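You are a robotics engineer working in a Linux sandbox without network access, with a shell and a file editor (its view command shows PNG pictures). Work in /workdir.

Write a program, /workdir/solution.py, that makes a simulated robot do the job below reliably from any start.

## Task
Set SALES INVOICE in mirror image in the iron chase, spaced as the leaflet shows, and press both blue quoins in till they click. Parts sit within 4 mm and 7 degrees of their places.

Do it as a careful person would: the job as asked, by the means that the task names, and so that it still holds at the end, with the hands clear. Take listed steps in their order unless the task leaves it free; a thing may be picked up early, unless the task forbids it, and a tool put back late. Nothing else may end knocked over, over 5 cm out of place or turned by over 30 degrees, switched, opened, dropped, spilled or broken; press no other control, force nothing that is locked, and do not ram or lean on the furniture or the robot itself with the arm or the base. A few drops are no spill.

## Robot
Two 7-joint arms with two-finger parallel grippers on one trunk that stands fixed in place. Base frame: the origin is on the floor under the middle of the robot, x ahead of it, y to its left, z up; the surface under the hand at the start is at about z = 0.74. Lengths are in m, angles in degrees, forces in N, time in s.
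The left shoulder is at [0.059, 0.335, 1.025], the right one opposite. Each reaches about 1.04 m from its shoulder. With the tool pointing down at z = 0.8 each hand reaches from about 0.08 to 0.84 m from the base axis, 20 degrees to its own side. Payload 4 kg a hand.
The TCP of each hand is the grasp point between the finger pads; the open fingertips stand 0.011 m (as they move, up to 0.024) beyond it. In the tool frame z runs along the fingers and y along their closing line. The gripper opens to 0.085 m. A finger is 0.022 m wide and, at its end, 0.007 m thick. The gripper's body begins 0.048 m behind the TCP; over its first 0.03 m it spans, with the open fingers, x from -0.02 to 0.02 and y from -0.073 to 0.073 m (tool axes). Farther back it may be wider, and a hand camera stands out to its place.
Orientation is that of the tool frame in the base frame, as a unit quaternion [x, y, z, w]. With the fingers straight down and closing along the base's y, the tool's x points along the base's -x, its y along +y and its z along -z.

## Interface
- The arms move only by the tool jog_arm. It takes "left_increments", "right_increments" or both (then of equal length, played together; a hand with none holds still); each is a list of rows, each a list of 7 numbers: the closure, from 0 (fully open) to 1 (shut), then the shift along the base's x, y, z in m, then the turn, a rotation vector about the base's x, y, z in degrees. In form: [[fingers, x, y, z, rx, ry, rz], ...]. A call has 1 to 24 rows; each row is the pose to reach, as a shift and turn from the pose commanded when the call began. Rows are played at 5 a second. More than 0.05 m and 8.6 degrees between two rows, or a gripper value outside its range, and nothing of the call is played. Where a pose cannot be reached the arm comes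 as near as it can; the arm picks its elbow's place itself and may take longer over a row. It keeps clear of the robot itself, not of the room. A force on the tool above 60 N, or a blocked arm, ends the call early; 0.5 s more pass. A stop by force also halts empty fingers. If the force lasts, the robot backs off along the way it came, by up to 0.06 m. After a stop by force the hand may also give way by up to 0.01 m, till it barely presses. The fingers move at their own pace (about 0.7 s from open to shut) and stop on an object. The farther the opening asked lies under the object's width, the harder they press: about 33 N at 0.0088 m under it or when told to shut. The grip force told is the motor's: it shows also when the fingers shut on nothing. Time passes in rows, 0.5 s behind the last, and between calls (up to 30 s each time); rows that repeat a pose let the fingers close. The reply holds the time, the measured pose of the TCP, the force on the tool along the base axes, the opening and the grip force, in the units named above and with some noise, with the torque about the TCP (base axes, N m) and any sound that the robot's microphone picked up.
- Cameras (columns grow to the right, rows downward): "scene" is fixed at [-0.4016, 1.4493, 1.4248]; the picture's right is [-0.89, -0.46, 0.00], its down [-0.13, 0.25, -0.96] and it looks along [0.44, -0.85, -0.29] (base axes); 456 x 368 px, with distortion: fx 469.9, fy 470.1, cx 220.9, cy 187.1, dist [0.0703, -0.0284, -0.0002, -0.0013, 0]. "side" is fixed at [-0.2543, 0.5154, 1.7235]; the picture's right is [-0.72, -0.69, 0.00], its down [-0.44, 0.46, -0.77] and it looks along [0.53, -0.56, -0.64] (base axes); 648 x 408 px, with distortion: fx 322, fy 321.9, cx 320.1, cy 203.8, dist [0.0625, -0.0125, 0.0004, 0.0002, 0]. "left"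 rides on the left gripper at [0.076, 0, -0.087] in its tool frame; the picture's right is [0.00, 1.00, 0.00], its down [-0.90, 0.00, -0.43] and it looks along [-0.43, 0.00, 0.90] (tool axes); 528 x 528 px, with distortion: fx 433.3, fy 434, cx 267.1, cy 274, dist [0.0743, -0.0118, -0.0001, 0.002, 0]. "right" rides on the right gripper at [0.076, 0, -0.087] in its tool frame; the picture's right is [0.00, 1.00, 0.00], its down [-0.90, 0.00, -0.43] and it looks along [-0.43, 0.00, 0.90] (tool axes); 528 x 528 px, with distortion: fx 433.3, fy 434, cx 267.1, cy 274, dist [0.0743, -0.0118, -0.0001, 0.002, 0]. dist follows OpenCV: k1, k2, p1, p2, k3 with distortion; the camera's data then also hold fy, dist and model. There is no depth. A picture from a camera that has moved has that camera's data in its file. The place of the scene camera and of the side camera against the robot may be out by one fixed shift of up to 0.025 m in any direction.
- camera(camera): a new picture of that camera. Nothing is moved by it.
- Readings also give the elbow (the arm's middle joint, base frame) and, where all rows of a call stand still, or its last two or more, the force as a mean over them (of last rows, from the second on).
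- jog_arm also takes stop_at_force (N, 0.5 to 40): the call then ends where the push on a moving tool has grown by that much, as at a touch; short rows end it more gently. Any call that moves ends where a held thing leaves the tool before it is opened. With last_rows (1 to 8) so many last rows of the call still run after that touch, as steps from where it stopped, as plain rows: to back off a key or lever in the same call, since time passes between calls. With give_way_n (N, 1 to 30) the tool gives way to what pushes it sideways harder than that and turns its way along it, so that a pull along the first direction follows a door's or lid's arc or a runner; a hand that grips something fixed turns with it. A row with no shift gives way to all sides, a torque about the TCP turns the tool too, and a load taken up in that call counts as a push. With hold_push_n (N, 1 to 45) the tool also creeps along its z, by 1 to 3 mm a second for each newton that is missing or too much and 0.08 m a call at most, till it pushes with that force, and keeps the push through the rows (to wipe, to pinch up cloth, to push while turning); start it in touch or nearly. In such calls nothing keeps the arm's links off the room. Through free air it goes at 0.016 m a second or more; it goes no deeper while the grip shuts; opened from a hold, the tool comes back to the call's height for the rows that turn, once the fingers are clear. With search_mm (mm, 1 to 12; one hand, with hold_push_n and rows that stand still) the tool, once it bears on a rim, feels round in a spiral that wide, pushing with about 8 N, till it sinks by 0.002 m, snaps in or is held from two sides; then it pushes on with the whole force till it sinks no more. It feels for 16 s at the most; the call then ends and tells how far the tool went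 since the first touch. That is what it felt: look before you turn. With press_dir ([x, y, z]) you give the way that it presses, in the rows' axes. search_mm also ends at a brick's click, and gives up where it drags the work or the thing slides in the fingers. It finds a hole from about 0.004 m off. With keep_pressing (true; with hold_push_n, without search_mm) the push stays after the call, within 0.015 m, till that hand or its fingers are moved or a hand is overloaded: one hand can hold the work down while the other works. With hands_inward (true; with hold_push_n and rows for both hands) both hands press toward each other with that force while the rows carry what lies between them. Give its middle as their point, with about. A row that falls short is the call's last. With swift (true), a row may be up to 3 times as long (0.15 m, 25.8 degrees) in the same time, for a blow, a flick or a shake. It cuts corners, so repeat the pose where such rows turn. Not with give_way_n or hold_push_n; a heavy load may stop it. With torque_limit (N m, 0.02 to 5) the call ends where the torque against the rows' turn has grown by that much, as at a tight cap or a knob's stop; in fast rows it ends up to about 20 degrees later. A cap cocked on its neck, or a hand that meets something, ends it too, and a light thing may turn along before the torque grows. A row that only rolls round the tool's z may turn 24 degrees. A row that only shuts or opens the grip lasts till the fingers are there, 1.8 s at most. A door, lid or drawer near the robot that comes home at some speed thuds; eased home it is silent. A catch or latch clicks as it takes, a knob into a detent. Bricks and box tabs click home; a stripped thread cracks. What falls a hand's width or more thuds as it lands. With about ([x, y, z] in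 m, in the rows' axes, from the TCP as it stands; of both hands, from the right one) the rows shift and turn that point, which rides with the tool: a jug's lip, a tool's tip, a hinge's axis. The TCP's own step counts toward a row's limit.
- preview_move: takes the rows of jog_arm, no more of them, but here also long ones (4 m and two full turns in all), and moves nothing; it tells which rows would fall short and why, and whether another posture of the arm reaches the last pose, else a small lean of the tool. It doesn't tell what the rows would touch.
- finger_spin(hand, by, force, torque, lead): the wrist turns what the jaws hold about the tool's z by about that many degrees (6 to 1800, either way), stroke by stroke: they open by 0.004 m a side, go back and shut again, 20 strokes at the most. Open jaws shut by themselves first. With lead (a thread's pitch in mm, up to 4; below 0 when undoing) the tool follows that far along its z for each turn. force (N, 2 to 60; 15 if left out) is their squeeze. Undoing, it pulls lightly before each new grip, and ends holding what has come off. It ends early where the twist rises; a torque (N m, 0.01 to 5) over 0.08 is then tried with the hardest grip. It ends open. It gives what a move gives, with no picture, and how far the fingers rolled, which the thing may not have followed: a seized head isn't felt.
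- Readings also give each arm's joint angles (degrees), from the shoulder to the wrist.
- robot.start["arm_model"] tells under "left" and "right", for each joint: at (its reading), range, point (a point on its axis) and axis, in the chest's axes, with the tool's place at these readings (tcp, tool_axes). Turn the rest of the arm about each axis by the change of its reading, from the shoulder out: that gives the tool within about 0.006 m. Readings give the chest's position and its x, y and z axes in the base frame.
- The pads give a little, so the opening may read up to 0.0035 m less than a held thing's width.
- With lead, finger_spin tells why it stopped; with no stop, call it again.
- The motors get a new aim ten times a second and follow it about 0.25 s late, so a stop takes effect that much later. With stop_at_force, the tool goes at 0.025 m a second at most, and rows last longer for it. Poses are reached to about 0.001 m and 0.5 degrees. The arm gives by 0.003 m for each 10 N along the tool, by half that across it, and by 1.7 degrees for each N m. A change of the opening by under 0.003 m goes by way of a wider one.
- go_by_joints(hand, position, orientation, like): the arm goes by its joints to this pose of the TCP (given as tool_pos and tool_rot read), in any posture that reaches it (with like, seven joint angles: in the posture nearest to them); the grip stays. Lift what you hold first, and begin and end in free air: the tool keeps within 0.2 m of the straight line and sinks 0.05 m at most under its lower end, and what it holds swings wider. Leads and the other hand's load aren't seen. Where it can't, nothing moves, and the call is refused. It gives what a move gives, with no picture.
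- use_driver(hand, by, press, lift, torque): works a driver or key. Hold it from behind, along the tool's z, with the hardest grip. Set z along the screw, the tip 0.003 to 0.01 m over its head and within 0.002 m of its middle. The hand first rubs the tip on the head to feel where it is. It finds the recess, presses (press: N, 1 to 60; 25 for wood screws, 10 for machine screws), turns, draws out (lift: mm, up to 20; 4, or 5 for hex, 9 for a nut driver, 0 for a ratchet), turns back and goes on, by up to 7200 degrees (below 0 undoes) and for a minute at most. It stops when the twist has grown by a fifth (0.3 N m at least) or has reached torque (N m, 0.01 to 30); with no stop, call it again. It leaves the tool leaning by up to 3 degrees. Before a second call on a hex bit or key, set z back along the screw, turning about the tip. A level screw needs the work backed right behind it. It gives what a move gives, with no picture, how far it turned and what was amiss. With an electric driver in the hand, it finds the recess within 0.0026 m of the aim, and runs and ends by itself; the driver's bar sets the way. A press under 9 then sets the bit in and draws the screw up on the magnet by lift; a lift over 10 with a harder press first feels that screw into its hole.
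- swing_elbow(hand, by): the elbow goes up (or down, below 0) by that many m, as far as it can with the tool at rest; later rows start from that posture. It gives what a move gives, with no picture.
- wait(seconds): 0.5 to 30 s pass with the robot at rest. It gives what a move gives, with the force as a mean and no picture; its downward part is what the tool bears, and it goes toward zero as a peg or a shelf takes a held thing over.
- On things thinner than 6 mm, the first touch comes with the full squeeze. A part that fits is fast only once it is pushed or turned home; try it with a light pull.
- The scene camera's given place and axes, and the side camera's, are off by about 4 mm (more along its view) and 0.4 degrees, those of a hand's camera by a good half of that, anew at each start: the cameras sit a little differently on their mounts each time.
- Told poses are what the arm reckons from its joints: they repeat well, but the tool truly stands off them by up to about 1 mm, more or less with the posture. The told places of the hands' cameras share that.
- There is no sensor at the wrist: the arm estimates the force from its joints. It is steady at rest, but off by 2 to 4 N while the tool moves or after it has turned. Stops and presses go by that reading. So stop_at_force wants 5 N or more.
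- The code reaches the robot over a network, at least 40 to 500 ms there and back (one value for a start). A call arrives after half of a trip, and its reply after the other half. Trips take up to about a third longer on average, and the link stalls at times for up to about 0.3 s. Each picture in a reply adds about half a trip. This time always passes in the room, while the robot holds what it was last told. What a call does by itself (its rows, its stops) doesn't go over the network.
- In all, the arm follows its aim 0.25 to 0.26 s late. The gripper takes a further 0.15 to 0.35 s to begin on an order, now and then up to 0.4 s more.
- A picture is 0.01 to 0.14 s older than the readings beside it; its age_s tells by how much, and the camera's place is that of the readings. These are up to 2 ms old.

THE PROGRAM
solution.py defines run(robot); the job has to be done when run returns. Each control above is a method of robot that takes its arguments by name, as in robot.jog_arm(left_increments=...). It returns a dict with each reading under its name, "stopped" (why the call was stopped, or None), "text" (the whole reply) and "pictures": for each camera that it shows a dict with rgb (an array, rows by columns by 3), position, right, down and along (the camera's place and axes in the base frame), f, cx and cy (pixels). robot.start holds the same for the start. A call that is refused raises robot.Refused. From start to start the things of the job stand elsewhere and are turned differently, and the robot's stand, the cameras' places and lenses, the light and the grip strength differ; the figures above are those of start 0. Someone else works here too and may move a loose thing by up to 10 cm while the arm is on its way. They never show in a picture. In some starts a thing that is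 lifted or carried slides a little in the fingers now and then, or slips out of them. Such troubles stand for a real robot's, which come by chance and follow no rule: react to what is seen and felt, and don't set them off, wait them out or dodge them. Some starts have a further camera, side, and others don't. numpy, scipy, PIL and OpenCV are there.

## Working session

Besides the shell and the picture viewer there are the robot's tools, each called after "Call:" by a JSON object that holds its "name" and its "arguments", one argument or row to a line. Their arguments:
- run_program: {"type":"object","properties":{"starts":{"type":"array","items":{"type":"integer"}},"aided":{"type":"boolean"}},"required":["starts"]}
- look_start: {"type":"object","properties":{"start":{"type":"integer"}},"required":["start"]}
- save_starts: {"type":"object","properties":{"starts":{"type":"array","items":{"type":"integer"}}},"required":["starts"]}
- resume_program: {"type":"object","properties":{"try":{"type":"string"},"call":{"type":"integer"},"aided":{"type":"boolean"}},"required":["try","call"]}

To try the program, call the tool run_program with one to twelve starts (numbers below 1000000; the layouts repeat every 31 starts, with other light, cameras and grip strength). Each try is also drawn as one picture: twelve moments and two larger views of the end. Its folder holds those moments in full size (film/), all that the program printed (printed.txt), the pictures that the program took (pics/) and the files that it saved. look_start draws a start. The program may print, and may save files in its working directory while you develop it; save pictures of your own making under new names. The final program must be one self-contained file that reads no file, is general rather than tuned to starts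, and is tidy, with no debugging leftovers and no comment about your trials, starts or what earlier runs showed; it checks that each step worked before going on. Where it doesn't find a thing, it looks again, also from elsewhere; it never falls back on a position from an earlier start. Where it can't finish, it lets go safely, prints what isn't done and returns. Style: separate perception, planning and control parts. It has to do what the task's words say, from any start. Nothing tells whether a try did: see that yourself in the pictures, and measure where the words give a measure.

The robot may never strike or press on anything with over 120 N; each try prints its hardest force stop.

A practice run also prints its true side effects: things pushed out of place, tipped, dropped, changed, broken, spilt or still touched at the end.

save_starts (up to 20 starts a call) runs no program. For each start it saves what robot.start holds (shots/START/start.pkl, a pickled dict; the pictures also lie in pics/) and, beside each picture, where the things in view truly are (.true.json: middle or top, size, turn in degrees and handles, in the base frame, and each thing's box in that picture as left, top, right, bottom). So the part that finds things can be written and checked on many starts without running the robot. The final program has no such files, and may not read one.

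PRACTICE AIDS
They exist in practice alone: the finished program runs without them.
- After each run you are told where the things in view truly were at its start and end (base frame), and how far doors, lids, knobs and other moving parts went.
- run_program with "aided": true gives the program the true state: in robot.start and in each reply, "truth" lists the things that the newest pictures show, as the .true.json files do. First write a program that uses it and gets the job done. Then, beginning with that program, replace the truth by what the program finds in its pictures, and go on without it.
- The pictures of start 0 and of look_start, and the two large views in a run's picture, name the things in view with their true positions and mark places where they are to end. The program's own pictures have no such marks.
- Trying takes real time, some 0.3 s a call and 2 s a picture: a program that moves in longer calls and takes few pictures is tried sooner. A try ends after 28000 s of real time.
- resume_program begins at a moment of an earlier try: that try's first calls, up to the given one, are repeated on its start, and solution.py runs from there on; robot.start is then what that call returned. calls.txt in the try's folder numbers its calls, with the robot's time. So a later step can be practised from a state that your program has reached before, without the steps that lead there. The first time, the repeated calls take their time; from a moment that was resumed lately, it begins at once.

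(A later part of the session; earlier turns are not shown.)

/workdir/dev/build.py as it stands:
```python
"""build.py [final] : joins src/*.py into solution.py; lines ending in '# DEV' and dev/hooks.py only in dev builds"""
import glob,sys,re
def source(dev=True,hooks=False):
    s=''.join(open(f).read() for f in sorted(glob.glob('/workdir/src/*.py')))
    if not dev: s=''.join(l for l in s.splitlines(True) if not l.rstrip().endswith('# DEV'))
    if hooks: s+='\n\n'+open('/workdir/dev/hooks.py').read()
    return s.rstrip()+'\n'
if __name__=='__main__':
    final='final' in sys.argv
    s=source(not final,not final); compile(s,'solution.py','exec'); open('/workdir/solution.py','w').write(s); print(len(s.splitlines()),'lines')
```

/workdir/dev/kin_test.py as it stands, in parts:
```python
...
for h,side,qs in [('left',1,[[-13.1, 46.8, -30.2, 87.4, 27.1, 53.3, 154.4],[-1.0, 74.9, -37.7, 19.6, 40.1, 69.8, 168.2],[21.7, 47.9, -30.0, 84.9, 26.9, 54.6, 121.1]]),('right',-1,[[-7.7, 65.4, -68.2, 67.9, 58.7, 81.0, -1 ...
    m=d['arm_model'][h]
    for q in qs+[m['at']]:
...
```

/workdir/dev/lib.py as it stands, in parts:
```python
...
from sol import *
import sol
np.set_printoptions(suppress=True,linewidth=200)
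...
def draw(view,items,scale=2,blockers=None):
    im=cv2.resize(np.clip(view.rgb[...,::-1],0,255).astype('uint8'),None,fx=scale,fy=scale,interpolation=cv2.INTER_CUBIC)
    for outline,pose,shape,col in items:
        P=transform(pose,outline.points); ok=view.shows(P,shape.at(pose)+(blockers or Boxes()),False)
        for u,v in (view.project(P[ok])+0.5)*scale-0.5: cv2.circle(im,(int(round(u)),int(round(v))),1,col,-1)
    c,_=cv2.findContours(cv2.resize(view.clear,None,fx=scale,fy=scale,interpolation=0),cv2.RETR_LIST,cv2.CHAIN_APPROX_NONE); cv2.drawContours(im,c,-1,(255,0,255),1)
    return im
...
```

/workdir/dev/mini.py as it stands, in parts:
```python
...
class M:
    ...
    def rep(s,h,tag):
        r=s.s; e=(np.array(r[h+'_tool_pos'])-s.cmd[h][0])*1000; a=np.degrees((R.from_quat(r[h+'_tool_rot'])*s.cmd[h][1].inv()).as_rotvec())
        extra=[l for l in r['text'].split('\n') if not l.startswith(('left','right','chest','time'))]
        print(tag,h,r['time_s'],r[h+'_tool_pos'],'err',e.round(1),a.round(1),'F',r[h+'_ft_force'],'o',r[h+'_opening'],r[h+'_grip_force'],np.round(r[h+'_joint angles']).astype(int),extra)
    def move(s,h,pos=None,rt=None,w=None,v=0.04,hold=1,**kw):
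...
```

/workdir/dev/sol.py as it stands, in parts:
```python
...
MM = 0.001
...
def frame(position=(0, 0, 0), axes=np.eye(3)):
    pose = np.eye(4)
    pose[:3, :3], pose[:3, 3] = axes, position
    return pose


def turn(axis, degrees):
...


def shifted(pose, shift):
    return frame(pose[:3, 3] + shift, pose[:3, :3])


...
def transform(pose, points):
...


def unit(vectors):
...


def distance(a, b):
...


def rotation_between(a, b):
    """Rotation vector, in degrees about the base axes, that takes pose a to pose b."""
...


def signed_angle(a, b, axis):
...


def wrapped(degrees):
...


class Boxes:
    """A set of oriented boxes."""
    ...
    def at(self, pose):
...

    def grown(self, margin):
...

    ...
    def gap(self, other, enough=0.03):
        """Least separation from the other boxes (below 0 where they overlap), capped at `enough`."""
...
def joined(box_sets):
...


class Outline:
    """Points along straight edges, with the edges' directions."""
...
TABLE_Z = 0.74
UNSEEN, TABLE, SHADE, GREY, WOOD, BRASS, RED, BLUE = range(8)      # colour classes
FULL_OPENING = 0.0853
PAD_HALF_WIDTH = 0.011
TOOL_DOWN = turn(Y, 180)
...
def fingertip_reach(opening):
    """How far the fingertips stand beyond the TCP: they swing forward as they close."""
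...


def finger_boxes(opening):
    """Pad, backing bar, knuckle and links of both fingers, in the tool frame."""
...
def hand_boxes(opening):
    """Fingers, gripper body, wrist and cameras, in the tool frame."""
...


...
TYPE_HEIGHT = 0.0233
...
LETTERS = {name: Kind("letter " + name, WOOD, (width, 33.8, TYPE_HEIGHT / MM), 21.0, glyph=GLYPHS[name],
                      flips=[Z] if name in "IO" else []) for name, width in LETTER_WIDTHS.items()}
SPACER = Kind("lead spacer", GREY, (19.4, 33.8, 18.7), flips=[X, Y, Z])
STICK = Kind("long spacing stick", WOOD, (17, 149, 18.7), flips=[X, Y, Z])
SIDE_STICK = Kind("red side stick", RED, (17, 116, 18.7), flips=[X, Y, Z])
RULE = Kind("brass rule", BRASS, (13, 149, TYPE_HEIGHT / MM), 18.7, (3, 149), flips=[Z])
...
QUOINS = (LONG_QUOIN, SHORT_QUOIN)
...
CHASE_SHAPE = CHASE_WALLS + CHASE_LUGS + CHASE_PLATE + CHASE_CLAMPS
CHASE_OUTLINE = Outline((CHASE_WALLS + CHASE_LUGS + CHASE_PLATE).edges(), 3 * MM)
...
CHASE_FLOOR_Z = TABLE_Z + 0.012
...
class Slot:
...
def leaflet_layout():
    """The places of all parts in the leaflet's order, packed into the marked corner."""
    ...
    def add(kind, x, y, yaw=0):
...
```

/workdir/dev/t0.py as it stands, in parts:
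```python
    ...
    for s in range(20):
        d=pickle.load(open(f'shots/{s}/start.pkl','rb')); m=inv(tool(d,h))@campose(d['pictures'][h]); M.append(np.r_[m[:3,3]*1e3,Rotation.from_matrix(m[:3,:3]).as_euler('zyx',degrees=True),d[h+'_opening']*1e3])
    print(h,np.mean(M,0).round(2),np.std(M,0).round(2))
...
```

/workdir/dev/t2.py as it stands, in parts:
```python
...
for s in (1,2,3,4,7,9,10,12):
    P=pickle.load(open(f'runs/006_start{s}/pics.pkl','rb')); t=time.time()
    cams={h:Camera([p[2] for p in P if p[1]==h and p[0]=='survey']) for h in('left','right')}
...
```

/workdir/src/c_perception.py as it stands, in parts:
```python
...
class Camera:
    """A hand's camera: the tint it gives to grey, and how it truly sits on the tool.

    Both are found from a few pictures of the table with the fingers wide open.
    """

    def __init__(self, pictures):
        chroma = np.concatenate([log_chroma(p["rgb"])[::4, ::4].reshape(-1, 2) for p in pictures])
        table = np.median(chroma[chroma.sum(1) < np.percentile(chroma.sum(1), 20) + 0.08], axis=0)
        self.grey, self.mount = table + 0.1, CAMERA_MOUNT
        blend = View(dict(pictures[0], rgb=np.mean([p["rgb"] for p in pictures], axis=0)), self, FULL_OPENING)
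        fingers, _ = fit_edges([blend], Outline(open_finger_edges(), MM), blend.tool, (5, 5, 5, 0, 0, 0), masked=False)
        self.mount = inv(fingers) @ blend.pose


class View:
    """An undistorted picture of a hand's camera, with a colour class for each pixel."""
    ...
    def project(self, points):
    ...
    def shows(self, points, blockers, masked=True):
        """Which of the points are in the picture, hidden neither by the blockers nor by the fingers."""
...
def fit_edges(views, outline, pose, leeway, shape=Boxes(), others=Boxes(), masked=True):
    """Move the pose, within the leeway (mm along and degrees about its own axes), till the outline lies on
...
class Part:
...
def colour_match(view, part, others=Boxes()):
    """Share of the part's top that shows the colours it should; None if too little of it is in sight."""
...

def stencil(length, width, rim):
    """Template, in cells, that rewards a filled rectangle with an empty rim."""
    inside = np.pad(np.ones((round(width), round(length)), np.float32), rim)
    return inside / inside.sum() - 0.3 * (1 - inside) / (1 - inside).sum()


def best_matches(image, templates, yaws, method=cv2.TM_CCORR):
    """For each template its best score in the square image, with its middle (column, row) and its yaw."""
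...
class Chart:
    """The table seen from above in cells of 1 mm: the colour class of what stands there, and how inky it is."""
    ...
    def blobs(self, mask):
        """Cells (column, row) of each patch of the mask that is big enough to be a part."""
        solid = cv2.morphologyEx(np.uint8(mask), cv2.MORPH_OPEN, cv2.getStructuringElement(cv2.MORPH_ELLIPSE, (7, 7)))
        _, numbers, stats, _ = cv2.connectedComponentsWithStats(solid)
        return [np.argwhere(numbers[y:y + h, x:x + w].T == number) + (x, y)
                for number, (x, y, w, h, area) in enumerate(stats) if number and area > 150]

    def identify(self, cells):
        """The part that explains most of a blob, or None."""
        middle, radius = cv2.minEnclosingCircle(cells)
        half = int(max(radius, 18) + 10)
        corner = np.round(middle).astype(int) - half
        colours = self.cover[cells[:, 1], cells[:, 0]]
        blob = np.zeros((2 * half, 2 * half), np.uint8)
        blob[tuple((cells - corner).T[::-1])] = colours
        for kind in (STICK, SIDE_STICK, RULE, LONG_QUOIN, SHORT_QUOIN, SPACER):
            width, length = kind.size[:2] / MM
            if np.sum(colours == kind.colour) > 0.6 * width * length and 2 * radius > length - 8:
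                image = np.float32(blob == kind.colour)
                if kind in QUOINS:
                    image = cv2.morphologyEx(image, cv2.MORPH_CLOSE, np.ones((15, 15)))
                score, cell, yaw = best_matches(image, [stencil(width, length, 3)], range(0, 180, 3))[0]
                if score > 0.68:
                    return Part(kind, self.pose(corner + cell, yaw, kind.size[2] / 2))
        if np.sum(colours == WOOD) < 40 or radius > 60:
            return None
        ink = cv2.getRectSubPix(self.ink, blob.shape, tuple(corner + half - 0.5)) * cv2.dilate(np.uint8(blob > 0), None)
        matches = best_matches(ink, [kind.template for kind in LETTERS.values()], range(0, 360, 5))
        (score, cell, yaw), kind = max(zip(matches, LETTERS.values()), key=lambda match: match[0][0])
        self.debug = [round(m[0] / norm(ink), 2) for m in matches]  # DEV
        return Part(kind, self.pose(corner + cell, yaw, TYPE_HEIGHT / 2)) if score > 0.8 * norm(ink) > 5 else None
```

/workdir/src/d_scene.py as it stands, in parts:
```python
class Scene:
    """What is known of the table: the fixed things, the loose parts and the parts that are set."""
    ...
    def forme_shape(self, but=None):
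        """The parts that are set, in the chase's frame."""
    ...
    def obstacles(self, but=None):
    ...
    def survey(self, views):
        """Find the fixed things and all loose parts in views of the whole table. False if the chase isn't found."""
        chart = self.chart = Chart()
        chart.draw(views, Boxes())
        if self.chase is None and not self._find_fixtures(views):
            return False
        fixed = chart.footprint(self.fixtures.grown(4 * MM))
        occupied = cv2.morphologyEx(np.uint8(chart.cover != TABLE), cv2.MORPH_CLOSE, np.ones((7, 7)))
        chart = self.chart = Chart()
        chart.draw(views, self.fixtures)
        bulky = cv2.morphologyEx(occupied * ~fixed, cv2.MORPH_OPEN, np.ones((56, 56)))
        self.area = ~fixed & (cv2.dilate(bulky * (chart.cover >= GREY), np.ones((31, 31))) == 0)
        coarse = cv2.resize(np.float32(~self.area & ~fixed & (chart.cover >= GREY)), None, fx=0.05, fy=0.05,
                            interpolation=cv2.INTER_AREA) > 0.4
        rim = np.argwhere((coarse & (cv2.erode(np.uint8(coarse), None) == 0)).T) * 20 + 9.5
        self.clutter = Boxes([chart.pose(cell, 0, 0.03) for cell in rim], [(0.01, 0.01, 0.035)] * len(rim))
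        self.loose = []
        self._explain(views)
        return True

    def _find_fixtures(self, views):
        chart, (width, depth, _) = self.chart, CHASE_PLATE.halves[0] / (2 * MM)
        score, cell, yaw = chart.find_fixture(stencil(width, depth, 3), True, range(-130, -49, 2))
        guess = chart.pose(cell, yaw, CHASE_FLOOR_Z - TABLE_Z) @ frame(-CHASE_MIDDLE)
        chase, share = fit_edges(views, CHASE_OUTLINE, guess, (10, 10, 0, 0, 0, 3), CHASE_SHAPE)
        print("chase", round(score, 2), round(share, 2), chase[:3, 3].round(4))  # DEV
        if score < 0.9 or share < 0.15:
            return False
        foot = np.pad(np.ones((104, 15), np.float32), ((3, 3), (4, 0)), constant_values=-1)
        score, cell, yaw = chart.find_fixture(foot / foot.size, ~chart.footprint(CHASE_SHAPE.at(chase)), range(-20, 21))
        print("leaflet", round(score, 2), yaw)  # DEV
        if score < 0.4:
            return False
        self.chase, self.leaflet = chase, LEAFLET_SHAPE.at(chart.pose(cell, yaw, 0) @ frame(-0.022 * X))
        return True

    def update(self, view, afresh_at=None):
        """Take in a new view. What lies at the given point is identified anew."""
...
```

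View /workdir/view/a.png

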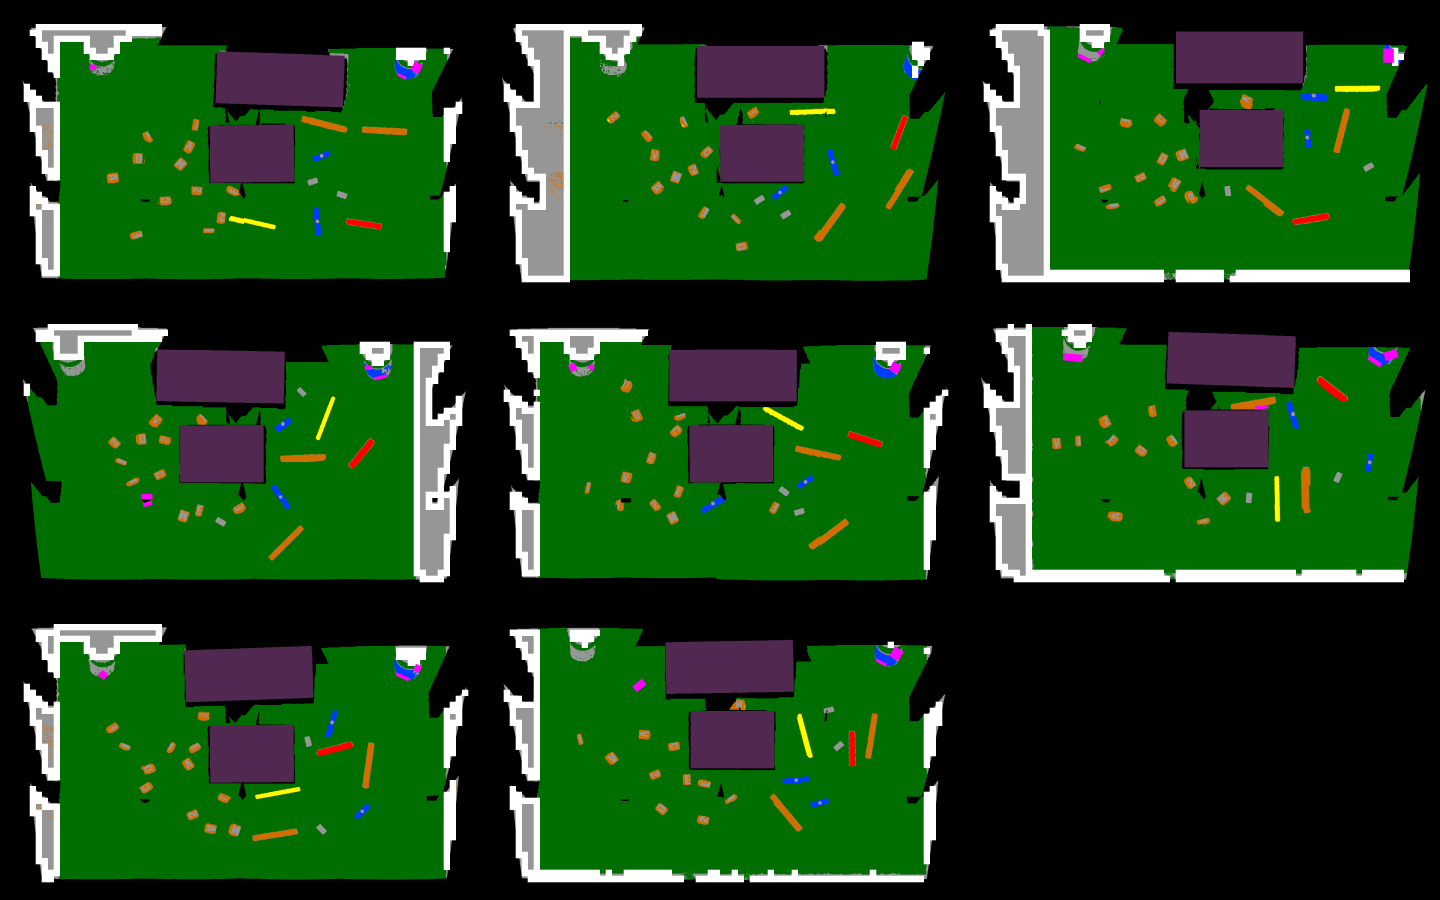

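```bash
cd /workdir && python - <<'EOF'
p='src/d_scene.py'; s=open(p).read()
old=s[s.index("        occupied = cv2.morph"):s.index("        rim = np.argwhere")]
new='''        chart = self.chart = Chart()
        chart.draw(views, self.fixtures)
        bulky = cv2.morphologyEx(np.uint8(np.isin(chart.cover, (GREY, BLUE)) & ~fixed), cv2.MORPH_CLOSE, disc(25))
        bulky &= cv2.morphologyEx(bulky | ((chart.cover == UNSEEN) & ~fixed), cv2.MORPH_OPEN, disc(61))
        self.area = ~fixed & (cv2.dilate(bulky, disc(25)) == 0)
        coarse = cv2.resize(np.float32(bulky), None, fx=0.05, fy=0.05, interpolation=cv2.INTER_AREA) > 0.3
'''
s=s.replace(old,new); open(p,'w').write(s)
p='src/c_perception.py'; s=open(p).read()
s=s.replace("def stencil(","def disc(diameter):\n    return cv2.getStructuringElement(cv2.MORPH_ELLIPSE, (diameter, diameter))\n\n\ndef stencil(")
s=s.replace("cv2.MORPH_OPEN, cv2.getStructuringElement(cv2.MORPH_ELLIPSE, (7, 7)))","cv2.MORPH_OPEN, disc(7))")
old=s[s.index("    def identify("):]
new='''    def identify(self, cells):
        """The part that explains most of a blob, or None."""
        middle, radius = cv2.minEnclosingCircle(cells)
        half = int(max(radius, 18) + 10)
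        corner = np.round(middle).astype(int) - half
        blob = np.zeros((2 * half, 2 * half), np.uint8)
        blob[tuple((cells - corner).T[::-1])] = self.cover[cells[:, 1], cells[:, 0]]
        bars = (self._match_bar(kind, blob, corner) for kind in (STICK, SIDE_STICK, RULE, *QUOINS))
        return next(filter(None, bars), None) or self._match_letter(blob, corner) or self._match_bar(SPACER, blob, corner)

    def _match_bar(self, kind, blob, corner):
        width, length = kind.size[:2] / MM
        image = np.float32(blob == kind.colour)
        if image.sum() < 0.6 * width * length or len(blob) < length + 12:
            return None
        if kind in QUOINS:                           # its knob and groove are of other colours
            image = cv2.morphologyEx(image, cv2.MORPH_CLOSE, disc(15))
        if kind is SPACER:                           # a type face is grey too, but has wood round it
            image *= 1 - cv2.dilate(np.float32(blob == WOOD), disc(7))
        score, cell, yaw = best_matches(image, [stencil(width, length, 3)], range(0, 180, 3))[0]
        return Part(kind, self.pose(corner + cell, yaw, kind.size[2] / 2)) if score > 0.68 else None

    def _match_letter(self, blob, corner):
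        if np.sum(blob == WOOD) < 40 or len(blob) > 140:
            return None
        ink = cv2.getRectSubPix(self.ink, blob.shape, tuple(corner + (len(blob) - 1) / 2))
        ink *= cv2.dilate(np.uint8(blob > 0), None)
        matches = best_matches(ink, [kind.template for kind in LETTERS.values()], range(0, 360, 5))
        (score, cell, yaw), kind = max(zip(matches, LETTERS.values()), key=lambda match: match[0][0])
        self.debug = [round(m[0] / (norm(ink) + 1e-6), 2) for m in matches]  # DEV
        return Part(kind, self.pose(corner + cell, yaw, TYPE_HEIGHT / 2)) if score > 0.8 * norm(ink) > 5 else None


'''
s=s.replace(old,new); open(p,'w').write(s)
EOF
cat > src/e_planning.py <<'EOF'
# ======================================================================================================
# Planning
# ======================================================================================================

HOVER = 0.05                 # height above the table at which parts are carried and looked at
TRAVEL_OPENING = 0.06
TABLE_TOP = Boxes([frame((0.6, 0, TABLE_Z - 0.05))], [(0.6, 1.0, 0.05)])


class Reach:
    """Which tool poses an arm can take with its elbow up and a little out."""

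    def __init__(self, start, name):
        model = start["arm_model"][name]
        chest = frame(start["chest position"], np.transpose(start["chest axes"]))
        points = transform(chest, [*model["point"], model["tcp"]])[1::2]
        self.shoulder, self.side = points[0], np.sign(points[0, 1])
        self.upper, self.fore, self.hand = norm(np.diff(points, axis=0), axis=1)

    def elbow(self, tool, swivel=np.radians(30)):
        """Where the elbow is for this pose of the tool, and by how much the arm could stretch further."""
        to_wrist = tool[:3, 3] - self.hand * tool[:3, 2] - self.shoulder
        span, ahead = norm(to_wrist), unit(to_wrist)
        out = unit(np.cross(Z, ahead))
        along = (self.upper ** 2 - self.fore ** 2 + span ** 2) / (2 * span)
        aside = np.cos(swivel) * np.cross(ahead, out) + self.side * np.sin(swivel) * out
        return (self.shoulder + along * ahead + np.sqrt(max(self.upper ** 2 - along ** 2, 0)) * aside,
                self.upper + self.fore - span)

    def allows(self, tool, in_passing=False):
        """A pose to work at must leave more room to the joints' limits than one that is only passed."""
        elbow, spare = self.elbow(tool)
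        if not (0.006 if in_passing else 0.014) < spare < 0.49:
            return False
        forearm = unit(tool[:3, 3] - self.hand * tool[:3, 2] - elbow)
        bend = np.degrees(np.arccos(np.clip(forearm @ tool[:3, 2], -1, 1)))
        roll = signed_angle(np.cross(tool[:3, 2], forearm), tool[:3, 1], tool[:3, 2])
        return abs(roll) < 170 and bend < 119 if in_passing else abs(roll) < 160 and 18 < bend < 115


def lean(tool):
    """Rotation vector, in degrees, that tips the tool from straight down to where it points."""
    return unit(np.cross(-Z, tool[:3, 2])) * np.degrees(np.arccos(np.clip(-tool[2, 2], -1, 1)))


def heading(tool):
    """The tool's turn about the vertical, apart from its lean."""
    return signed_angle(Y, Rotation.from_rotvec(-lean(tool), degrees=True).apply(tool[:3, 1]), Z)


def tool_pose(position, yaw=0.0, tip=np.zeros(3)):
    return frame(position) @ turn(unit(tip), norm(tip)) @ turn(Z, yaw) @ TOOL_DOWN


def glide(start, end, step=0.04, long_way=False, count=1):
    """Evenly spaced tool poses after the start up to the end, turning the short or the long way round."""
    first, last = (np.array([*pose[:3, 3], heading(pose), *lean(pose)]) for pose in (start, end))
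    change = last - first
    change[3] = wrapped(change[3]) - 360 * long_way * np.sign(wrapped(change[3]))
    count = int(np.ceil(max(norm(change[:3]) / step, (abs(change[3]) + 0.6 * norm(change[4:])) / 8,
                            norm(change[4:]) / 6, count)))
    return [tool_pose(at[:3], at[3], at[4:]) for at in np.linspace(first, first + change, count + 1)[1:]]


def route(reach, start, end, moving, obstacles):
    """Tool poses that take the moving boxes from the start to the end clear of the obstacles, or None."""
    def drawn_in(pose, back, up):
        return shifted(pose, back * unit((reach.shoulder - pose[:3, 3]) * (1, 1, 0)) + up * Z)

    obstacles += TABLE_TOP
    margin = min(0.008, *(moving.at(pose).gap(obstacles) - MM for pose in (start, end)))
    detours = [(0, 0), (0.015, 0.03), (0.06, 0.02), (0.12, 0.04), (0.2, 0.1)]
    for out, back in sorted(itertools.product(detours, repeat=2), key=np.sum):
        a, b = drawn_in(start, *out), drawn_in(end, *back)
        for long_way in (False, True):
            path = glide(start, a, count=0) * any(out) + glide(a, b, long_way=long_way) + glide(b, end) * any(back)
            if (all(reach.allows(pose, in_passing=True) for pose in path[1:])
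                    and all(moving.at(pose).gap(obstacles) > margin for pose in path)):
                return path
    return None


@dataclass
class Grasp:
    tool: np.ndarray
    width: float
    cost: float
    askew: bool              # the pads don't meet the part's sides squarely, so it must be put down again


def grasps(part):
    """Ways to take a part by its top edge, so that the fingers stay above its future neighbours."""
    axes, size = part.pose[:3, :3].T, part.kind.size
    upright = np.argmax(abs(axes[:, 2]))
    up = axes[upright] * np.sign(axes[upright, 2])
    body = part.kind.body.at(part.pose)
    top = body.poses[0, :3, 3] + body.halves[0, upright] * up
    for across, along in itertools.permutations(set(range(3)) - {upright}):
        if size[across] > TRAVEL_OPENING - 0.015:
            continue
        offsets = [offset for offset in (0, -0.02, 0.02, -0.04, 0.04, -0.055, 0.055)
                   if abs(offset) <= max(size[along] / 2 - 0.016, 0)]
        for sign, pitch, offset, roll in itertools.product((1, -1), range(-45, 46, 5), offsets,
                                                           (0, -12, 12, -22, 22, -30, 30)):
            closing, slope = sign * axes[across], np.sin(np.radians(pitch))
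            depth = 0.0075 - 0.004 * abs(slope) + 0.003 * bool(roll)
            tool = (frame(top, np.column_stack([np.cross(up, closing), closing, -up]))
                    @ frame((offset + PAD_HALF_WIDTH * slope, 0, depth)) @ turn(X, roll) @ turn(Y, pitch)
                    @ frame(-fingertip_reach(size[across]) * Z))
            cost = lean_cost(tool) + abs(offset) / 0.02 + 1.5 * (size[across] > size[along]) + abs(roll) / 2
            yield Grasp(tool, size[across], cost, roll != 0)


def lean_cost(tool):
    degrees = np.degrees(np.arccos(np.clip(-tool[2, 2], -1, 1)))
    return degrees / 12 + (degrees / 22) ** 3


@dataclass
class Transfer:
    """One hand takes a part with a grasp and brings it to a goal: in the chase, or on the table for a new grip."""
    hand: "Hand"
    part: Part
    grasp: Grasp
    goal: np.ndarray
    final: bool

    @property
    def grip(self):
        """The part's pose in the tool frame."""
        return inv(self.grasp.tool) @ self.part.pose


def hover_over(tool, floor=TABLE_Z):
    return shifted(tool, (TABLE_Z + HOVER - floor) * Z)


def can_work_at(hand, tool, opening, obstacles, floor=TABLE_Z):
    above = hover_over(tool, floor)
    return (hand.reach.allows(tool) and hand.reach.allows(above)
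            and hand_boxes(opening).at(tool).gap(obstacles + TABLE_TOP) > 2 * MM
            and hand_boxes(TRAVEL_OPENING).at(above).gap(obstacles) > 6 * MM)


def plan_transfer(hands, scene, part, goals, final, limit=np.inf):
    """The cheapest way to bring the part to one of the goals (pairs of pose and cost), or None."""
    around = scene.obstacles(but=part)
    at_goal, floor = (scene.leaflet, CHASE_FLOOR_Z) if final else (around, TABLE_Z)
    best = None
    for grasp in sorted(grasps(part), key=lambda grasp: grasp.cost):
        if grasp.cost >= limit:
            break
        for hand in hands if not (final and grasp.askew) else ():
            travel = 2 * distance(hand.pose, hover_over(grasp.tool)) + norm(rotation_between(hand.pose, grasp.tool)) / 180
            cost = grasp.cost + travel + (travel > 0.04)
            if cost >= limit or not can_work_at(hand, grasp.tool, grasp.width + 0.012, around):
                continue
            for goal, extra in goals:
                tool = goal @ inv(part.pose) @ grasp.tool
                total = cost + extra + lean_cost(tool)
                if (total < limit and tool[2, 2] < -0.6 and can_work_at(hand, tool, grasp.width + 0.012, at_goal, floor)
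                        and (not final or hand_boxes(0)[8:].at(tool).gap(scene.fixtures) > 0)):
                    best, limit = Transfer(hand, part, grasp, goal, final), total
    return best


def plan_setting(hands, scene, part, slot):
    """A transfer straight to the slot, else one to a free spot of the table from where that gets easier."""
    place = scene.chase @ slot.pose
    direct = [(place @ symmetry, 0) for symmetry in part.kind.symmetries]
    handy = part.pose[0, 3] < scene.chase[0, 3] - 0.15
    return (plan_transfer(hands, scene, part, direct, True, limit=16)
            or handy and plan_transfer(hands, scene, part, direct, True, limit=30)
            or plan_transfer(hands, scene, part, staging_goals(scene, part, place), False))


def staging_goals(scene, part, place):
    """Free spots before the chase where the part can stand, best turned as it will be in its place."""
    around = scene.obstacles(but=part)
    spots = sorted(itertools.product(np.arange(0.34, 0.56, 0.02), np.arange(-0.24, 0.25, 0.03)),
                   key=lambda spot: norm(np.subtract(spot, (0.47, 0))))
    goals = []
    for yaw in (0, 45, -45, 90, -90, 135, -135, 180):
        poses = (frame((*spot, TABLE_Z + part.kind.size[2] / 2), place[:3, :3]) @ turn(Z, yaw) for spot in spots)
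        free = (pose for pose in poses if part.kind.bounds.at(pose).gap(around) > 0.028)
        goals += [(pose @ symmetry, abs(yaw) / 30 + rank / 2) for rank, pose in enumerate(itertools.islice(free, 3))
                  for symmetry in part.kind.symmetries]
    return goals


def plan_insertion(slot, goal, grip, width, solids):
    """Tool poses, in the chase's frame, at which a held part is lowered and to which it is then slid.

    It goes down beside its neighbours till the fingertips are just above them, and is pressed against
    those that it overlaps in height. From any others it keeps a little distance.
    """
    tool = goal @ inv(grip)
    hand = hand_boxes(width + 0.004) + finger_boxes(width - 0.004)
    sweep = joined(hand.at(shifted(tool, step * slot.inward)) for step in (-0.003, 0.002))
    height = next(h for h in np.arange(0.5, 40, 0.5) * MM if sweep.at(frame(h * Z)).gap(solids) > MM or h > 0.039)
    lowered = shifted(tool, height * Z - 0.003 * slot.inward)
    home = shifted(tool, height * Z)
    for way in np.diag(slot.inward)[:2]:
        probe = slot.kind.body.grown(-2 * MM).at(shifted(goal, height * Z + 0.005 * way))
        home = shifted(home, way * (1.0 if probe.gap(solids) < 0 else -1.3) * MM)
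    return lowered, home, height


def plan_view(hands, scene, point, turned_from=None):
    """A hand and a tool pose from which its camera has a close look at the point, or None."""
    around, options = scene.obstacles() + TABLE_TOP, []
    for hand, yaw, tip, back in itertools.product(hands, range(0, 360, 30), (0, 15, 30), (0.09, 0.15)):
        outward = unit((point - hand.reach.shoulder) * (1, 1, 0))
        tool = tool_pose(point, yaw, tip * np.cross(outward, Z)) @ frame(-back * Z)
        cost = (tip / 15 + 20 * back + 3 * distance(hand.pose, tool) + abs(wrapped(yaw - heading(hand.pose))) / 120)
        if turned_from is not None:
            cost -= abs(wrapped(yaw - turned_from)) / 20
        options.append((cost, hand, tool))
    return next(((hand, tool) for _, hand, tool in sorted(options, key=lambda option: option[0])
                 if hand.reach.allows(tool) and hand_boxes(TRAVEL_OPENING).at(tool).gap(around) > 0.01), None)


def plan_touch(hands, scene, point):
    """A hand and a tool pose, as upright as may be, with the shut fingertips on the point."""
    around = scene.obstacles()
    for tip, yaw, hand in itertools.product(range(0, 31, 5), (0, 90, -90, 180), hands):
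        outward = unit((point - hand.reach.shoulder) * (1, 1, 0))
        tool = tool_pose(point, yaw, tip * np.cross(outward, Z)) @ frame(-fingertip_reach(0) * Z)
        if can_work_at(hand, shifted(tool, 0.012 * Z), 0, around):
            return hand, tool
    return None


def survey_stations(reach, shift):
    """Tool poses from which one hand's camera sees its half of the table."""
    columns = (0.02, 0.24, 0.46) if reach.side > 0 else (-0.58, -0.37, -0.16)
    for x, tip, ys in ((0.42, 15, columns), (0.66, -10, columns[::-1])):
        for y in ys:
            position = np.array([x, y, TABLE_Z + 0.28]) + shift
            outward = reach.side * signed_angle(X, (position - reach.shoulder) * (1, 1, 0), Z)
            yield tool_pose(position, reach.side * max(0, outward + 5), tip * Y)


def rest_pose(reach):
    return tool_pose(reach.shoulder * (1, 1, 0) + (0.4, reach.side * 0.16, TABLE_Z + 0.16), reach.side * 90)


EOF
cat > src/f_control.py <<'EOF'
# ======================================================================================================
# Control
# ======================================================================================================

class Hand:
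    """One arm with its gripper and camera."""
    MOST_ROWS = 24

    def __init__(self, robot, name):
        self.robot, self.name = robot, name
        self.reach, self.reply = Reach(robot.start, name), robot.start
        self.closure, self.camera, self.correction = 0.0, None, np.eye(4)

    @property
    def pose(self):
        """The tool's pose, in the same reckoning as the last picture."""
        axes = Rotation.from_quat(self.reply[self.name + "_tool_rot"]).as_matrix()
        return frame(self.reply[self.name + "_tool_pos"], axes) @ self.correction

    @property
    def opening(self):
        return self.reply[self.name + "_opening"]

    @property
    def force(self):
        return np.array(self.reply[self.name + "_ft_force"])

    def rows(self, path):
        now = self.pose
        return {self.name + "_increments": [[self.closure, *map(float, pose[:3, 3] - now[:3, 3]),
                                             *map(float, rotation_between(now, pose))] for pose in path]}

    def follow(self, path, opening=None, touch=None):
        """Move through the poses; with `touch` (N), only till something is met. True if the end was reached."""
        if opening is not None:
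            self.closure = float(np.clip(1 - opening / FULL_OPENING, 0, 1))
        guard = {"stop_at_force": touch} if touch else {}
        while path:
            path = glide(self.pose, path[0], step=0.048) + path[1:]
            stretch, path = path[:self.MOST_ROWS], path[self.MOST_ROWS:]
            self.reply = self.robot.jog_arm(**self.rows(stretch), **guard)
            if self.reply["stopped"] or distance(self.pose, stretch[-1]) > 0.01:
                return False
        return True

    def shift(self, by, step=0.02, **how):
        return self.follow(glide(self.pose, shifted(self.pose, by), step), **how)

    def set_opening(self, opening):
        self.closure = float(np.clip(1 - opening / FULL_OPENING, 0, 1))
        self.reply = self.robot.jog_arm(**{self.name + "_increments": [[self.closure] + [0.0] * 6] * 3})

    def picture(self):
        return self.robot.camera(camera=self.name)["pictures"][self.name]

    def look(self):
        view = View(self.picture(), self.camera, self.opening)
        self.correction = self.correction @ inv(self.pose) @ view.tool
        return view


def move_together(hands, poses):
    """Move both open hands straight to their poses at once, high above the table."""
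    count = max(len(glide(hand.pose, pose)) for hand, pose in zip(hands, poses))
    while count > 0:
        rows = {}
        for hand, pose in zip(hands, poses):
            hand.closure = 0.0
            rows.update(hand.rows((glide(hand.pose, pose, count=count) + [pose])[:min(count + 1, Hand.MOST_ROWS)]))
        reply = hands[0].robot.jog_arm(**rows)
        for hand in hands:
            hand.reply = reply
        count -= Hand.MOST_ROWS


EOF
cat > src/g_job.py <<'EOF'
# ======================================================================================================
# The job
# ======================================================================================================

class Setback(Exception):
    """A step didn't work; it may be tried again."""


class Job:
    def __init__(self, robot):
        self.hands = [Hand(robot, name) for name in ("left", "right")]
        self.scene, self.slots = Scene(), leaflet_layout()
        self.locked = set()

    def do(self):
        self.survey()
        for slot in self.slots:
            for _ in range(6):
                try:
                    self.set_part(slot)
                except Setback as setback:
                    print(f"{slot.kind.name}: {setback}")
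                if slot in self.scene.forme:
                    break
            else:
                raise Setback(f"the {slot.kind.name} could not be set")
        for slot in self.slots[-2:]:
            self.lock(slot)
        for hand in self.hands:
            self.travel(hand, rest_pose(hand.reach))

    def survey(self, shift=np.zeros(3)):
        pictures = {hand: [] for hand in self.hands}
        for poses in zip(*(survey_stations(hand.reach, shift) for hand in self.hands)):
            move_together(self.hands, poses)
            for hand in self.hands:
                pictures[hand].append(hand.picture())
        for hand in self.hands:
            hand.camera = hand.camera or Camera(pictures[hand])
        if not self.scene.survey([View(p, hand.camera, FULL_OPENING) for hand in self.hands for p in pictures[hand]]):
            raise Setback("the chase was not found")

    def travel(self, hand, pose, load=None):
        for other in self.hands:
            if other is not hand and distance(other.pose, rest_pose(other.reach)) > 0.05 and not load:
                self.move(other, rest_pose(other.reach))
        return self.move(hand, pose, load)

    def move(self, hand, pose, load=None):
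        moving = hand_boxes(hand.opening) + load if load else hand_boxes(TRAVEL_OPENING)
        path = route(hand.reach, hand.pose, pose, moving, self.scene.obstacles())
        if path is None:
            raise Setback("there is no clear way")
        return hand.follow(path + [pose], opening=None if load else TRAVEL_OPENING)

    def inspect(self, point):
        plan = plan_view(self.hands, self.scene, point)
        if plan and self.travel(*plan):
            self.scene.update(plan[0].look(), afresh_at=point)

    def find(self, kind):
        scene = self.scene
        def found():
            return [part for part in scene.loose if part.kind is kind]
        if not found():
            wanted = [slot.kind for slot in self.slots if slot not in scene.forme]
            have = [part.kind for part in scene.loose]
            doubtful = [part.pose for part in scene.loose if have.count(part.kind) > wanted.count(part.kind)]
            for pose in doubtful + list(scene.unknown.poses):
                self.inspect(pose[:3, 3])
                if found():
                    break
        if not found():
            for hand in self.hands:
                self.travel(hand, rest_pose(hand.reach))
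            self.survey(np.array([-0.02, 0.04, -0.02]))
        return found()

    def approach(self, slot):
        scene, part = self.scene, None
        for _ in range(5):
            parts = [part] if part else self.find(slot.kind)
            plans = list(filter(None, (plan_setting(self.hands, scene, p, slot) for p in parts)))
            if not plans:
                raise Setback("it can't be reached" if parts else "it was not found")
            plan = min(plans, key=lambda plan: (not plan.final, plan.grasp.cost))
            above = hover_over(plan.grasp.tool)
            if part and distance(plan.hand.pose, above) < 0.012 and norm(rotation_between(plan.hand.pose, above)) < 10:
                return plan
            self.travel(plan.hand, above)
            scene.update(plan.hand.look(), afresh_at=plan.part.pose[:3, 3])
            part = next((p for p in scene.loose if p.kind is slot.kind and distance(p.pose, plan.part.pose) < 0.02), None)
        raise Setback("it doesn't stay in sight")

    def set_part(self, slot):
        scene, kind = self.scene, slot.kind
        plan = self.approach(slot)
        hand, grasp = plan.hand, plan.grasp
        dev("plan", slot, plan)  # DEV
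        near = shifted(grasp.tool, 0.035 * Z)
        if not hand.follow(glide(hand.pose, near) + glide(near, grasp.tool, 0.005), grasp.width + 0.012, touch=8):
            hand.shift(HOVER * Z)
            raise Setback("the fingers met something on the way down")
        hand.set_opening(grasp.width - 0.012)
        dev("grip", hand, grasp)  # DEV
        if not -0.005 < hand.opening - grasp.width < (0.008 if grasp.askew else 0.002):
            hand.set_opening(grasp.width + 0.012)
            hand.shift(HOVER * Z)
            raise Setback("the fingers didn't close on it")
        scene.loose.remove(plan.part)
        grip = plan.grip
        floor = CHASE_FLOOR_Z if plan.final else TABLE_Z
        if hand.shift(HOVER * Z):
            self.travel(hand, hover_over(plan.goal @ inv(grip), floor), kind.bounds.at(grip))
        if hand.reply["stopped"] or hand.opening < grasp.width - 0.006:
            where = transform(hand.pose, grip[:3, 3])
            hand.shift(0.06 * Z, opening=FULL_OPENING)
            scene.update(hand.look())
            raise Setback("it slipped out of the fingers")
        view = hand.look()
        fingers = finger_boxes(hand.opening).at(view.tool)
        held = Outline.__new__(Outline)
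        held.points, held.tangents = transform(grip, kind.outline.points) - grip[:3, 3], kind.outline.tangents @ grip[:3, :3].T
        turned = frame(axes=grip[:3, :3])
        seen, share = fit_edges([view], held, view.tool @ frame(grip[:3, 3]), (6, 1.5, 4, 0, 8, 0), kind.shape.at(turned))
        dev("held", view, kind, grip, inv(view.tool) @ seen @ turned, share)  # DEV
        if not plan.final:
            down = shifted(plan.goal @ inv(grip), 0.5 * MM * Z)
            hand.follow(glide(hand.pose, down, 0.005), touch=6)
            hand.set_opening(grasp.width + 0.012)
            hand.shift(HOVER * Z)
            scene.loose.append(Part(kind, plan.goal))
            return
        grip = inv(view.tool) @ seen @ turned
        load = kind.bounds.at(view.tool @ grip).grown(MM)
        chase, share = fit_edges([view], CHASE_OUTLINE, scene.chase, (5, 5, 4, 0, 0, 1.5), CHASE_SHAPE + scene.forme_shape(), load)
        dev("chase", view, scene, chase, share, kind, grip)  # DEV
        lowered, home, height = plan_insertion(slot, inv(scene.chase) @ plan.goal, grip, grasp.width,
                                               CHASE_SHAPE + scene.forme_shape())
        lowered, home = chase @ lowered, chase @ home
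        above = shifted(lowered, (0.03 - height) * Z)
        ok = hand.follow(glide(hand.pose, above) + glide(above, lowered, 0.004), touch=7)
        dev("lowered", hand, lowered, ok, height)  # DEV
        if slot.inward.any():
            ok = hand.follow(glide(hand.pose, home, 0.002), touch=15)
            dev("home", hand, home, ok, height)  # DEV
        hand.set_opening(grasp.width + 0.003)
        hand.shift(0.012 * Z)
        hand.shift(0.035 * Z, step=0.01, opening=TRAVEL_OPENING)
        view = hand.look()
        scene.forme[slot] = Part(kind, slot.pose)
        chase, _ = fit_edges([view], CHASE_OUTLINE, chase, (4, 4, 4, 0, 0, 1.5), CHASE_SHAPE + scene.forme_shape())
        others = (CHASE_SHAPE + scene.forme_shape(but=slot)).at(chase)
        pose, share = fit_edges([view], kind.outline, chase @ slot.pose, (4, 4, 0, 0, 0, 5), kind.shape, others)
        dev("set", view, scene, chase, slot, pose, share, colour_match(view, Part(kind, pose), others))  # DEV

    def lock(self, slot):
        scene = self.scene
        knob = transform(scene.chase @ slot.pose, slot.kind.size[2] / 2 * Z)
        hand, tool = plan_touch(self.hands, scene, knob)
        self.travel(hand, hover_over(tool))
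        view = hand.look()
        chase, _ = fit_edges([view], CHASE_OUTLINE, scene.chase, (5, 5, 4, 0, 0, 1.5), CHASE_SHAPE + scene.forme_shape())
        tool = chase @ inv(scene.chase) @ tool
        hand.follow(glide(hand.pose, shifted(tool, 0.008 * Z), 0.008), opening=0)
        hand.follow(glide(hand.pose, shifted(tool, -0.008 * Z), 0.002), touch=15)
        dev("press", hand, tool)  # DEV
        if "snap" in hand.reply["text"] or "click" in hand.reply["text"]:
            self.locked.add(slot)
        hand.shift(HOVER * Z)
        hand.shift(0.05 * Z, opening=FULL_OPENING)
        hand.look()


def run(robot):
    job = Job(robot)
    dev("job", job)  # DEV
    try:
        job.do()
    except (Setback, robot.Refused) as trouble:
        print("Not done:", trouble)
EOF
cat > dev/hooks.py <<'EOF'
import pickle, time, traceback
np.set_printoptions(suppress=True, linewidth=200, precision=1)
LOG = {"calls": [], "events": [], "text": []}
def say(*a):
    LOG["text"].append(" ".join(str(x) for x in a))
_print = print
def print(*a):
    say("PRINT", *a)
def _err(a, b):
    d = inv(a) @ b
    return np.r_[d[:3, 3] / MM, np.degrees(Rotation.from_matrix(d[:3, :3]).as_rotvec())].round(1)
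def _draw(view, items, name):
    im = cv2.resize(np.clip(view.rgb[..., ::-1], 0, 255).astype("uint8"), None, fx=2, fy=2, interpolation=cv2.INTER_CUBIC)
    block = joined(s.at(p) for _, p, s, _ in items)
    for outline, pose, shape, col in items:
        P = transform(pose, outline.points)
        for u, v in (view.project(P[view.shows(P, block)]) + 0.5) * 2 - 0.5:
            cv2.circle(im, (int(round(u)), int(round(v))), 1, col, -1)
    cv2.imwrite(f"o{len(LOG['calls']):03d}_{name}.jpg", im)
def dev(tag, *a):
    n = len(LOG["calls"])
    if tag == "job":
        LOG["job"] = a[0]
    elif tag == "plan":
        slot, p = a
        say(f"== {LOG['job'].slots.index(slot)} {slot.kind.name} {p.hand.name} final={p.final} at", (p.part.pose[:3, 3] / MM).round(1), "yaw", round(np.degrees(np.arctan2(p.part.pose[1, 0], p.part.pose[0, 0])), 1),
            "head", round(heading(p.grasp.tool)), "lean", lean(p.grasp.tool).round(), "w", round(p.grasp.width / MM, 1), "cost", round(p.grasp.cost, 1), "call", n, "t", p.hand.reply["time_s"])
        LOG["events"].append((tag, n, slot.kind.name, p.hand.name, p.part.pose, p.grasp.tool, p.goal, p.final))
    elif tag == "grip":
        say("   grip", round(a[0].opening / MM, 1), "d", round((a[0].opening - a[1].width) / MM, 1), "err", _err(a[1].tool, a[0].pose), "F", a[0].force)
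    elif tag == "held":
        view, kind, g0, g1, share = a
        d = np.r_[(g1 - g0)[:3, 3] / MM, rotation_between(g0, g1)].round(1)
        say("   held", d, round(share, 2))
        LOG["events"].append((tag, n, kind.name, g0, g1))
    elif tag == "chase":
        view, scene, chase, share, kind, grip = a
        say("   chase", _err(scene.chase, chase), round(share, 2))
        LOG["events"].append((tag, n, chase, len(scene.forme)))
        _draw(view, [(CHASE_OUTLINE, chase, CHASE_SHAPE + scene.forme_shape(), (0, 255, 255)), (kind.outline, view.tool @ grip, kind.shape, (0, 255, 0))], "held")
    elif tag in ("lowered", "home"):
        hand, pose, ok, height = a
        say("  ", tag, ok, "err", ((hand.pose - pose)[:3, 3] / MM).round(1), "F", hand.force, "h", round(height / MM, 1), "o", round(hand.opening / MM, 1), np.round(hand.reply[hand.name + "_joint angles"]).astype(int) if tag == "lowered" else "")
    elif tag == "set":
        view, scene, chase, slot, pose, share, match = a
        say("   set", _err(chase @ slot.pose, pose), round(share, 2), match and round(match, 2))
        LOG["events"].append((tag, n, chase, LOG["job"].slots.index(slot), pose))
        _draw(view, [(CHASE_OUTLINE, chase, CHASE_SHAPE + scene.forme_shape(slot), (0, 255, 255)), (slot.kind.outline, pose, slot.kind.shape, (0, 255, 0))], "set")
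    elif tag == "press":
        say("   press", ((a[0].pose - a[1])[:3, 3] / MM).round(1), a[0].force)
    else:
        say("  ", tag, *a)
class Spy:
    def __init__(self, robot):
        self._r, self.start, self.Refused = robot, robot.start, robot.Refused
    def __getattr__(self, name):
        def call(**kw):
            r = getattr(self._r, name)(**kw)
            LOG["calls"].append((name, kw, {k: v for k, v in r.items() if k != "pictures"}))
            extra = [l for l in r["text"].split("\n") if l and not l.startswith(("left", "right", "chest", "time"))]
            if extra and name != "camera":
                say("   !", len(LOG["calls"]), name, " | ".join(extra)[:230])
            return r
        return call
_run = run
def run(robot):
    t = time.process_time()
    try:
        _run(Spy(robot))
    except Exception:
        say("PRINT", traceback.format_exc())
    finally:
        job = LOG.pop("job")
        LOG["cameras"] = {h.name: vars(h.camera) for h in job.hands if h.camera}
        LOG["chase"] = job.scene.chase
        pickle.dump(LOG, open("log.pkl", "wb"))
        open("log.txt", "w").write("\n".join(LOG["text"]) + "\n")
        _print("\n".join(l[6:] for l in LOG["text"] if l.startswith("PRINT"))[-600:], "\ncpu", round(time.process_time() - t), "set", len(job.scene.forme), "locked", len(job.locked))
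EOF
sed -i 's/print("chase", /dev("chase found", /; s/print("leaflet", /dev("leaflet", /' src/d_scene.py
sed -i 's/^import sol$/import sol\nsol.dev=lambda *a:None/' dev/lib.py
cat > dev/t3.py <<'EOF'
from lib import *
from collections import Counter
need=Counter(s.kind.name for s in leaflet_layout())
class R: pass
for s in map(int,sys.argv[1:]):
    P=pickle.load(open(f'runs/006_start{s}/pics.pkl','rb')); t=time.time()
    cams={h:Camera([p[2] for p in P if p[1]==h and p[0]=='survey']) for h in('left','right')}
    V=[View(p[2],cams[p[1]],FULL_OPENING) for p in P if p[0]=='survey']
    sc=Scene(); ok=sc.survey(V); have=Counter(p.kind.name for p in sc.loose)
    print('start',s,ok,round(time.time()-t,1),'missing',dict(need-have),'extra',dict(have-need),'unknown',len(sc.unknown),len(sc.clutter))
    r=R(); r.start=pickle.load(open(f'shots/{s}/start.pkl','rb')); hands=[Hand(r,n) for n in('left','right')]; out=[]; t=time.time()
    for slot in leaflet_layout():
        c=[p for p in sc.loose if p.kind is slot.kind]
        if c:
            part=c[0]
            for k in range(3):
                p=plan_setting(hands,sc,part,slot)
                if not p: out.append(f'{slot.kind.name[-7:]}:NONE'); break
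                r1=route(p.hand.reach,rest_pose(p.hand.reach),hover_over(p.grasp.tool),hand_boxes(TRAVEL_OPENING),sc.obstacles())
                r2=route(p.hand.reach,hover_over(p.grasp.tool),hover_over(p.goal@inv(p.grip),CHASE_FLOOR_Z if p.final else TABLE_Z),hand_boxes(p.grasp.width)+slot.kind.bounds.at(p.grip),sc.obstacles(part))
                h=plan_insertion(slot,inv(sc.chase)@p.goal,p.grip,p.grasp.width,CHASE_SHAPE+sc.forme_shape())[2] if p.final else -MM
                out.append(f'{slot.kind.name[-7:]}:{p.hand.name[0]}{"" if p.final else "*STAGE"} l{norm(lean(p.grasp.tool)):.0f} w{p.grasp.width/MM:.0f} h{h/MM:.0f} r{r1 and len(r1)},{r2 and len(r2)}')
                if p.final: break
                part.pose=p.goal
            sc.loose.remove(part)
        sc.forme[slot]=Part(slot.kind,slot.pose)
    print(' | '.join(out).replace('etter ',''),round(time.time()-t))
EOF
python dev/t3.py 1 3 9 12 && python dev/build.py
```

```text
start 1 True 5.1 missing {} extra {} unknown 0 198
g stick:r l0 w17 h5 r23,23 |  spacer:r l0 w19 h5 r25,14 | S:r l0 w34 h7 r14,7 | E:r l0 w20 h9 r13,15 | L:l l5 w18 h10 r13,5 | A:l l10 w27 h10 r25,36 | S:r l0 w22 h9 r24,12 |  spacer:r l0 w19 h11 r7,14 | ss rule:r l0 w13 h11 r11,21 | E:l l0 w20 h3 r6,10 | C:l l0 w23 h9 r23,34 | I:l l0 w13 h9 r12,12 | O:l l0 w24 h9 r12,23 | V:l l0 w26 h9 r11,20 | N:l l5 w28 h10 r10,18 | I:l l10 w13 h10 r9,10 | g stick:r l0 w17 h11 r25,25 | e stick:r l0 w17 h14 r24,13 | g quoin:r l0 w18 h8 r12,12 | t quoin:r l0 w18 h8 r7,14 1
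start 3 True 4.3 missing {} extra {'short quoin': 1} unknown 1 258
g stick:r l0 w17 h5 r14,10 |  spacer:r l0 w19 h5 r5,16 | S:r l0 w22 h6 r17,28 | E:r l0 w20 h9 r15,9 | L:r l15 w34 h8 r20,38 | A:r l0 w27 h9 r14,20 | S:r l0 w22 h9 r17,15 |  spacer:r l0 w19 h11 r13,24 | ss rule:NONE | E:l l10 w20 h4 r11,11 | C:l*STAGE l15 w23 h-1 r13,19 | C:r l0 w23 h9 r13,7 | I:r l0 w13 h9 r19,13 | O:r l0 w24 h9 r15,20 | V:r l15 w34 h13 r12,33 | N:r l0 w28 h9 r14,6 | I:l*STAGE l0 w13 h-1 r7,15 | I:r l0 w13 h9 r13,8 | g stick:r l0 w17 h11 r7,18 | e stick:r l0 w17 h14 r3,13 | g quoin:r*STAGE l12 w18 h-1 r24,25 | g quoin:r l0 w18 h8 r13,7 | t quoin:NONE 3
start 9 True 4.2 missing {'letter C': 1} extra {'short quoin': 1} unknown 2 263
g stick:r l15 w17 h7 r13,37 |  spacer:r l5 w19 h6 r9,13 | S:r l5 w22 h7 r16,5 | E:r l10 w20 h10 r15,5 | L:l*STAGE l10 w18 h-1 r13,23 | L:r l0 w18 h9 r13,7 | A:r l0 w27 h9 r19,12 | S:l*STAGE l0 w22 h-1 r10,19 | S:r l0 w22 h9 r13,8 |  spacer:r l0 w19 h11 r11,22 | ss rule:r l0 w13 h11 r12,12 | E:l l5 w20 h4 r9,18 | I:r l0 w13 h9 r12,13 | O:l l15 w24 h10 r11,8 | V:l l15 w26 h11 r13,15 | N:r l0 w28 h9 r10,17 | I:l l25 w13 h12 r14,14 | g stick:NONE | e stick:r*STAGE l16 w17 h-1 r29,19 | e stick:r l0 w17 h14 r13,8 | g quoin:r l5 w18 h8 r10,15 | t quoin:NONE 3
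start 12 True 4.6 missing {'letter L': 1} extra {} unknown 1 281
g stick:r l20 w17 h8 r14,15 |  spacer:r l10 w19 h6 r6,11 | S:l l10 w22 h8 r13,14 | E:r l5 w20 h10 r13,14 | A:l l20 w27 h12 r8,21 | S:r l10 w22 h10 r18,16 |  spacer:r l5 w34 h12 r10,14 | ss rule:r l0 w13 h11 r10,14 | E:l l0 w20 h3 r12,23 | C:l l5 w23 h10 r24,13 | I:r l0 w13 h9 r11,16 | O:l l5 w24 h10 r9,17 | V:l l10 w26 h10 r10,13 | N:r*STAGE l15 w28 h-1 r14,25 | N:r l0 w28 h9 r13,7 | I:l l15 w13 h10 r11,14 | g stick:r l0 w17 h11 r7,17 | e stick:r l0 w17 h14 r12,23 | g quoin:r l0 w18 h8 r6,7 | t quoin:r l0 w18 h8 r4,14 2
1236 lines
```

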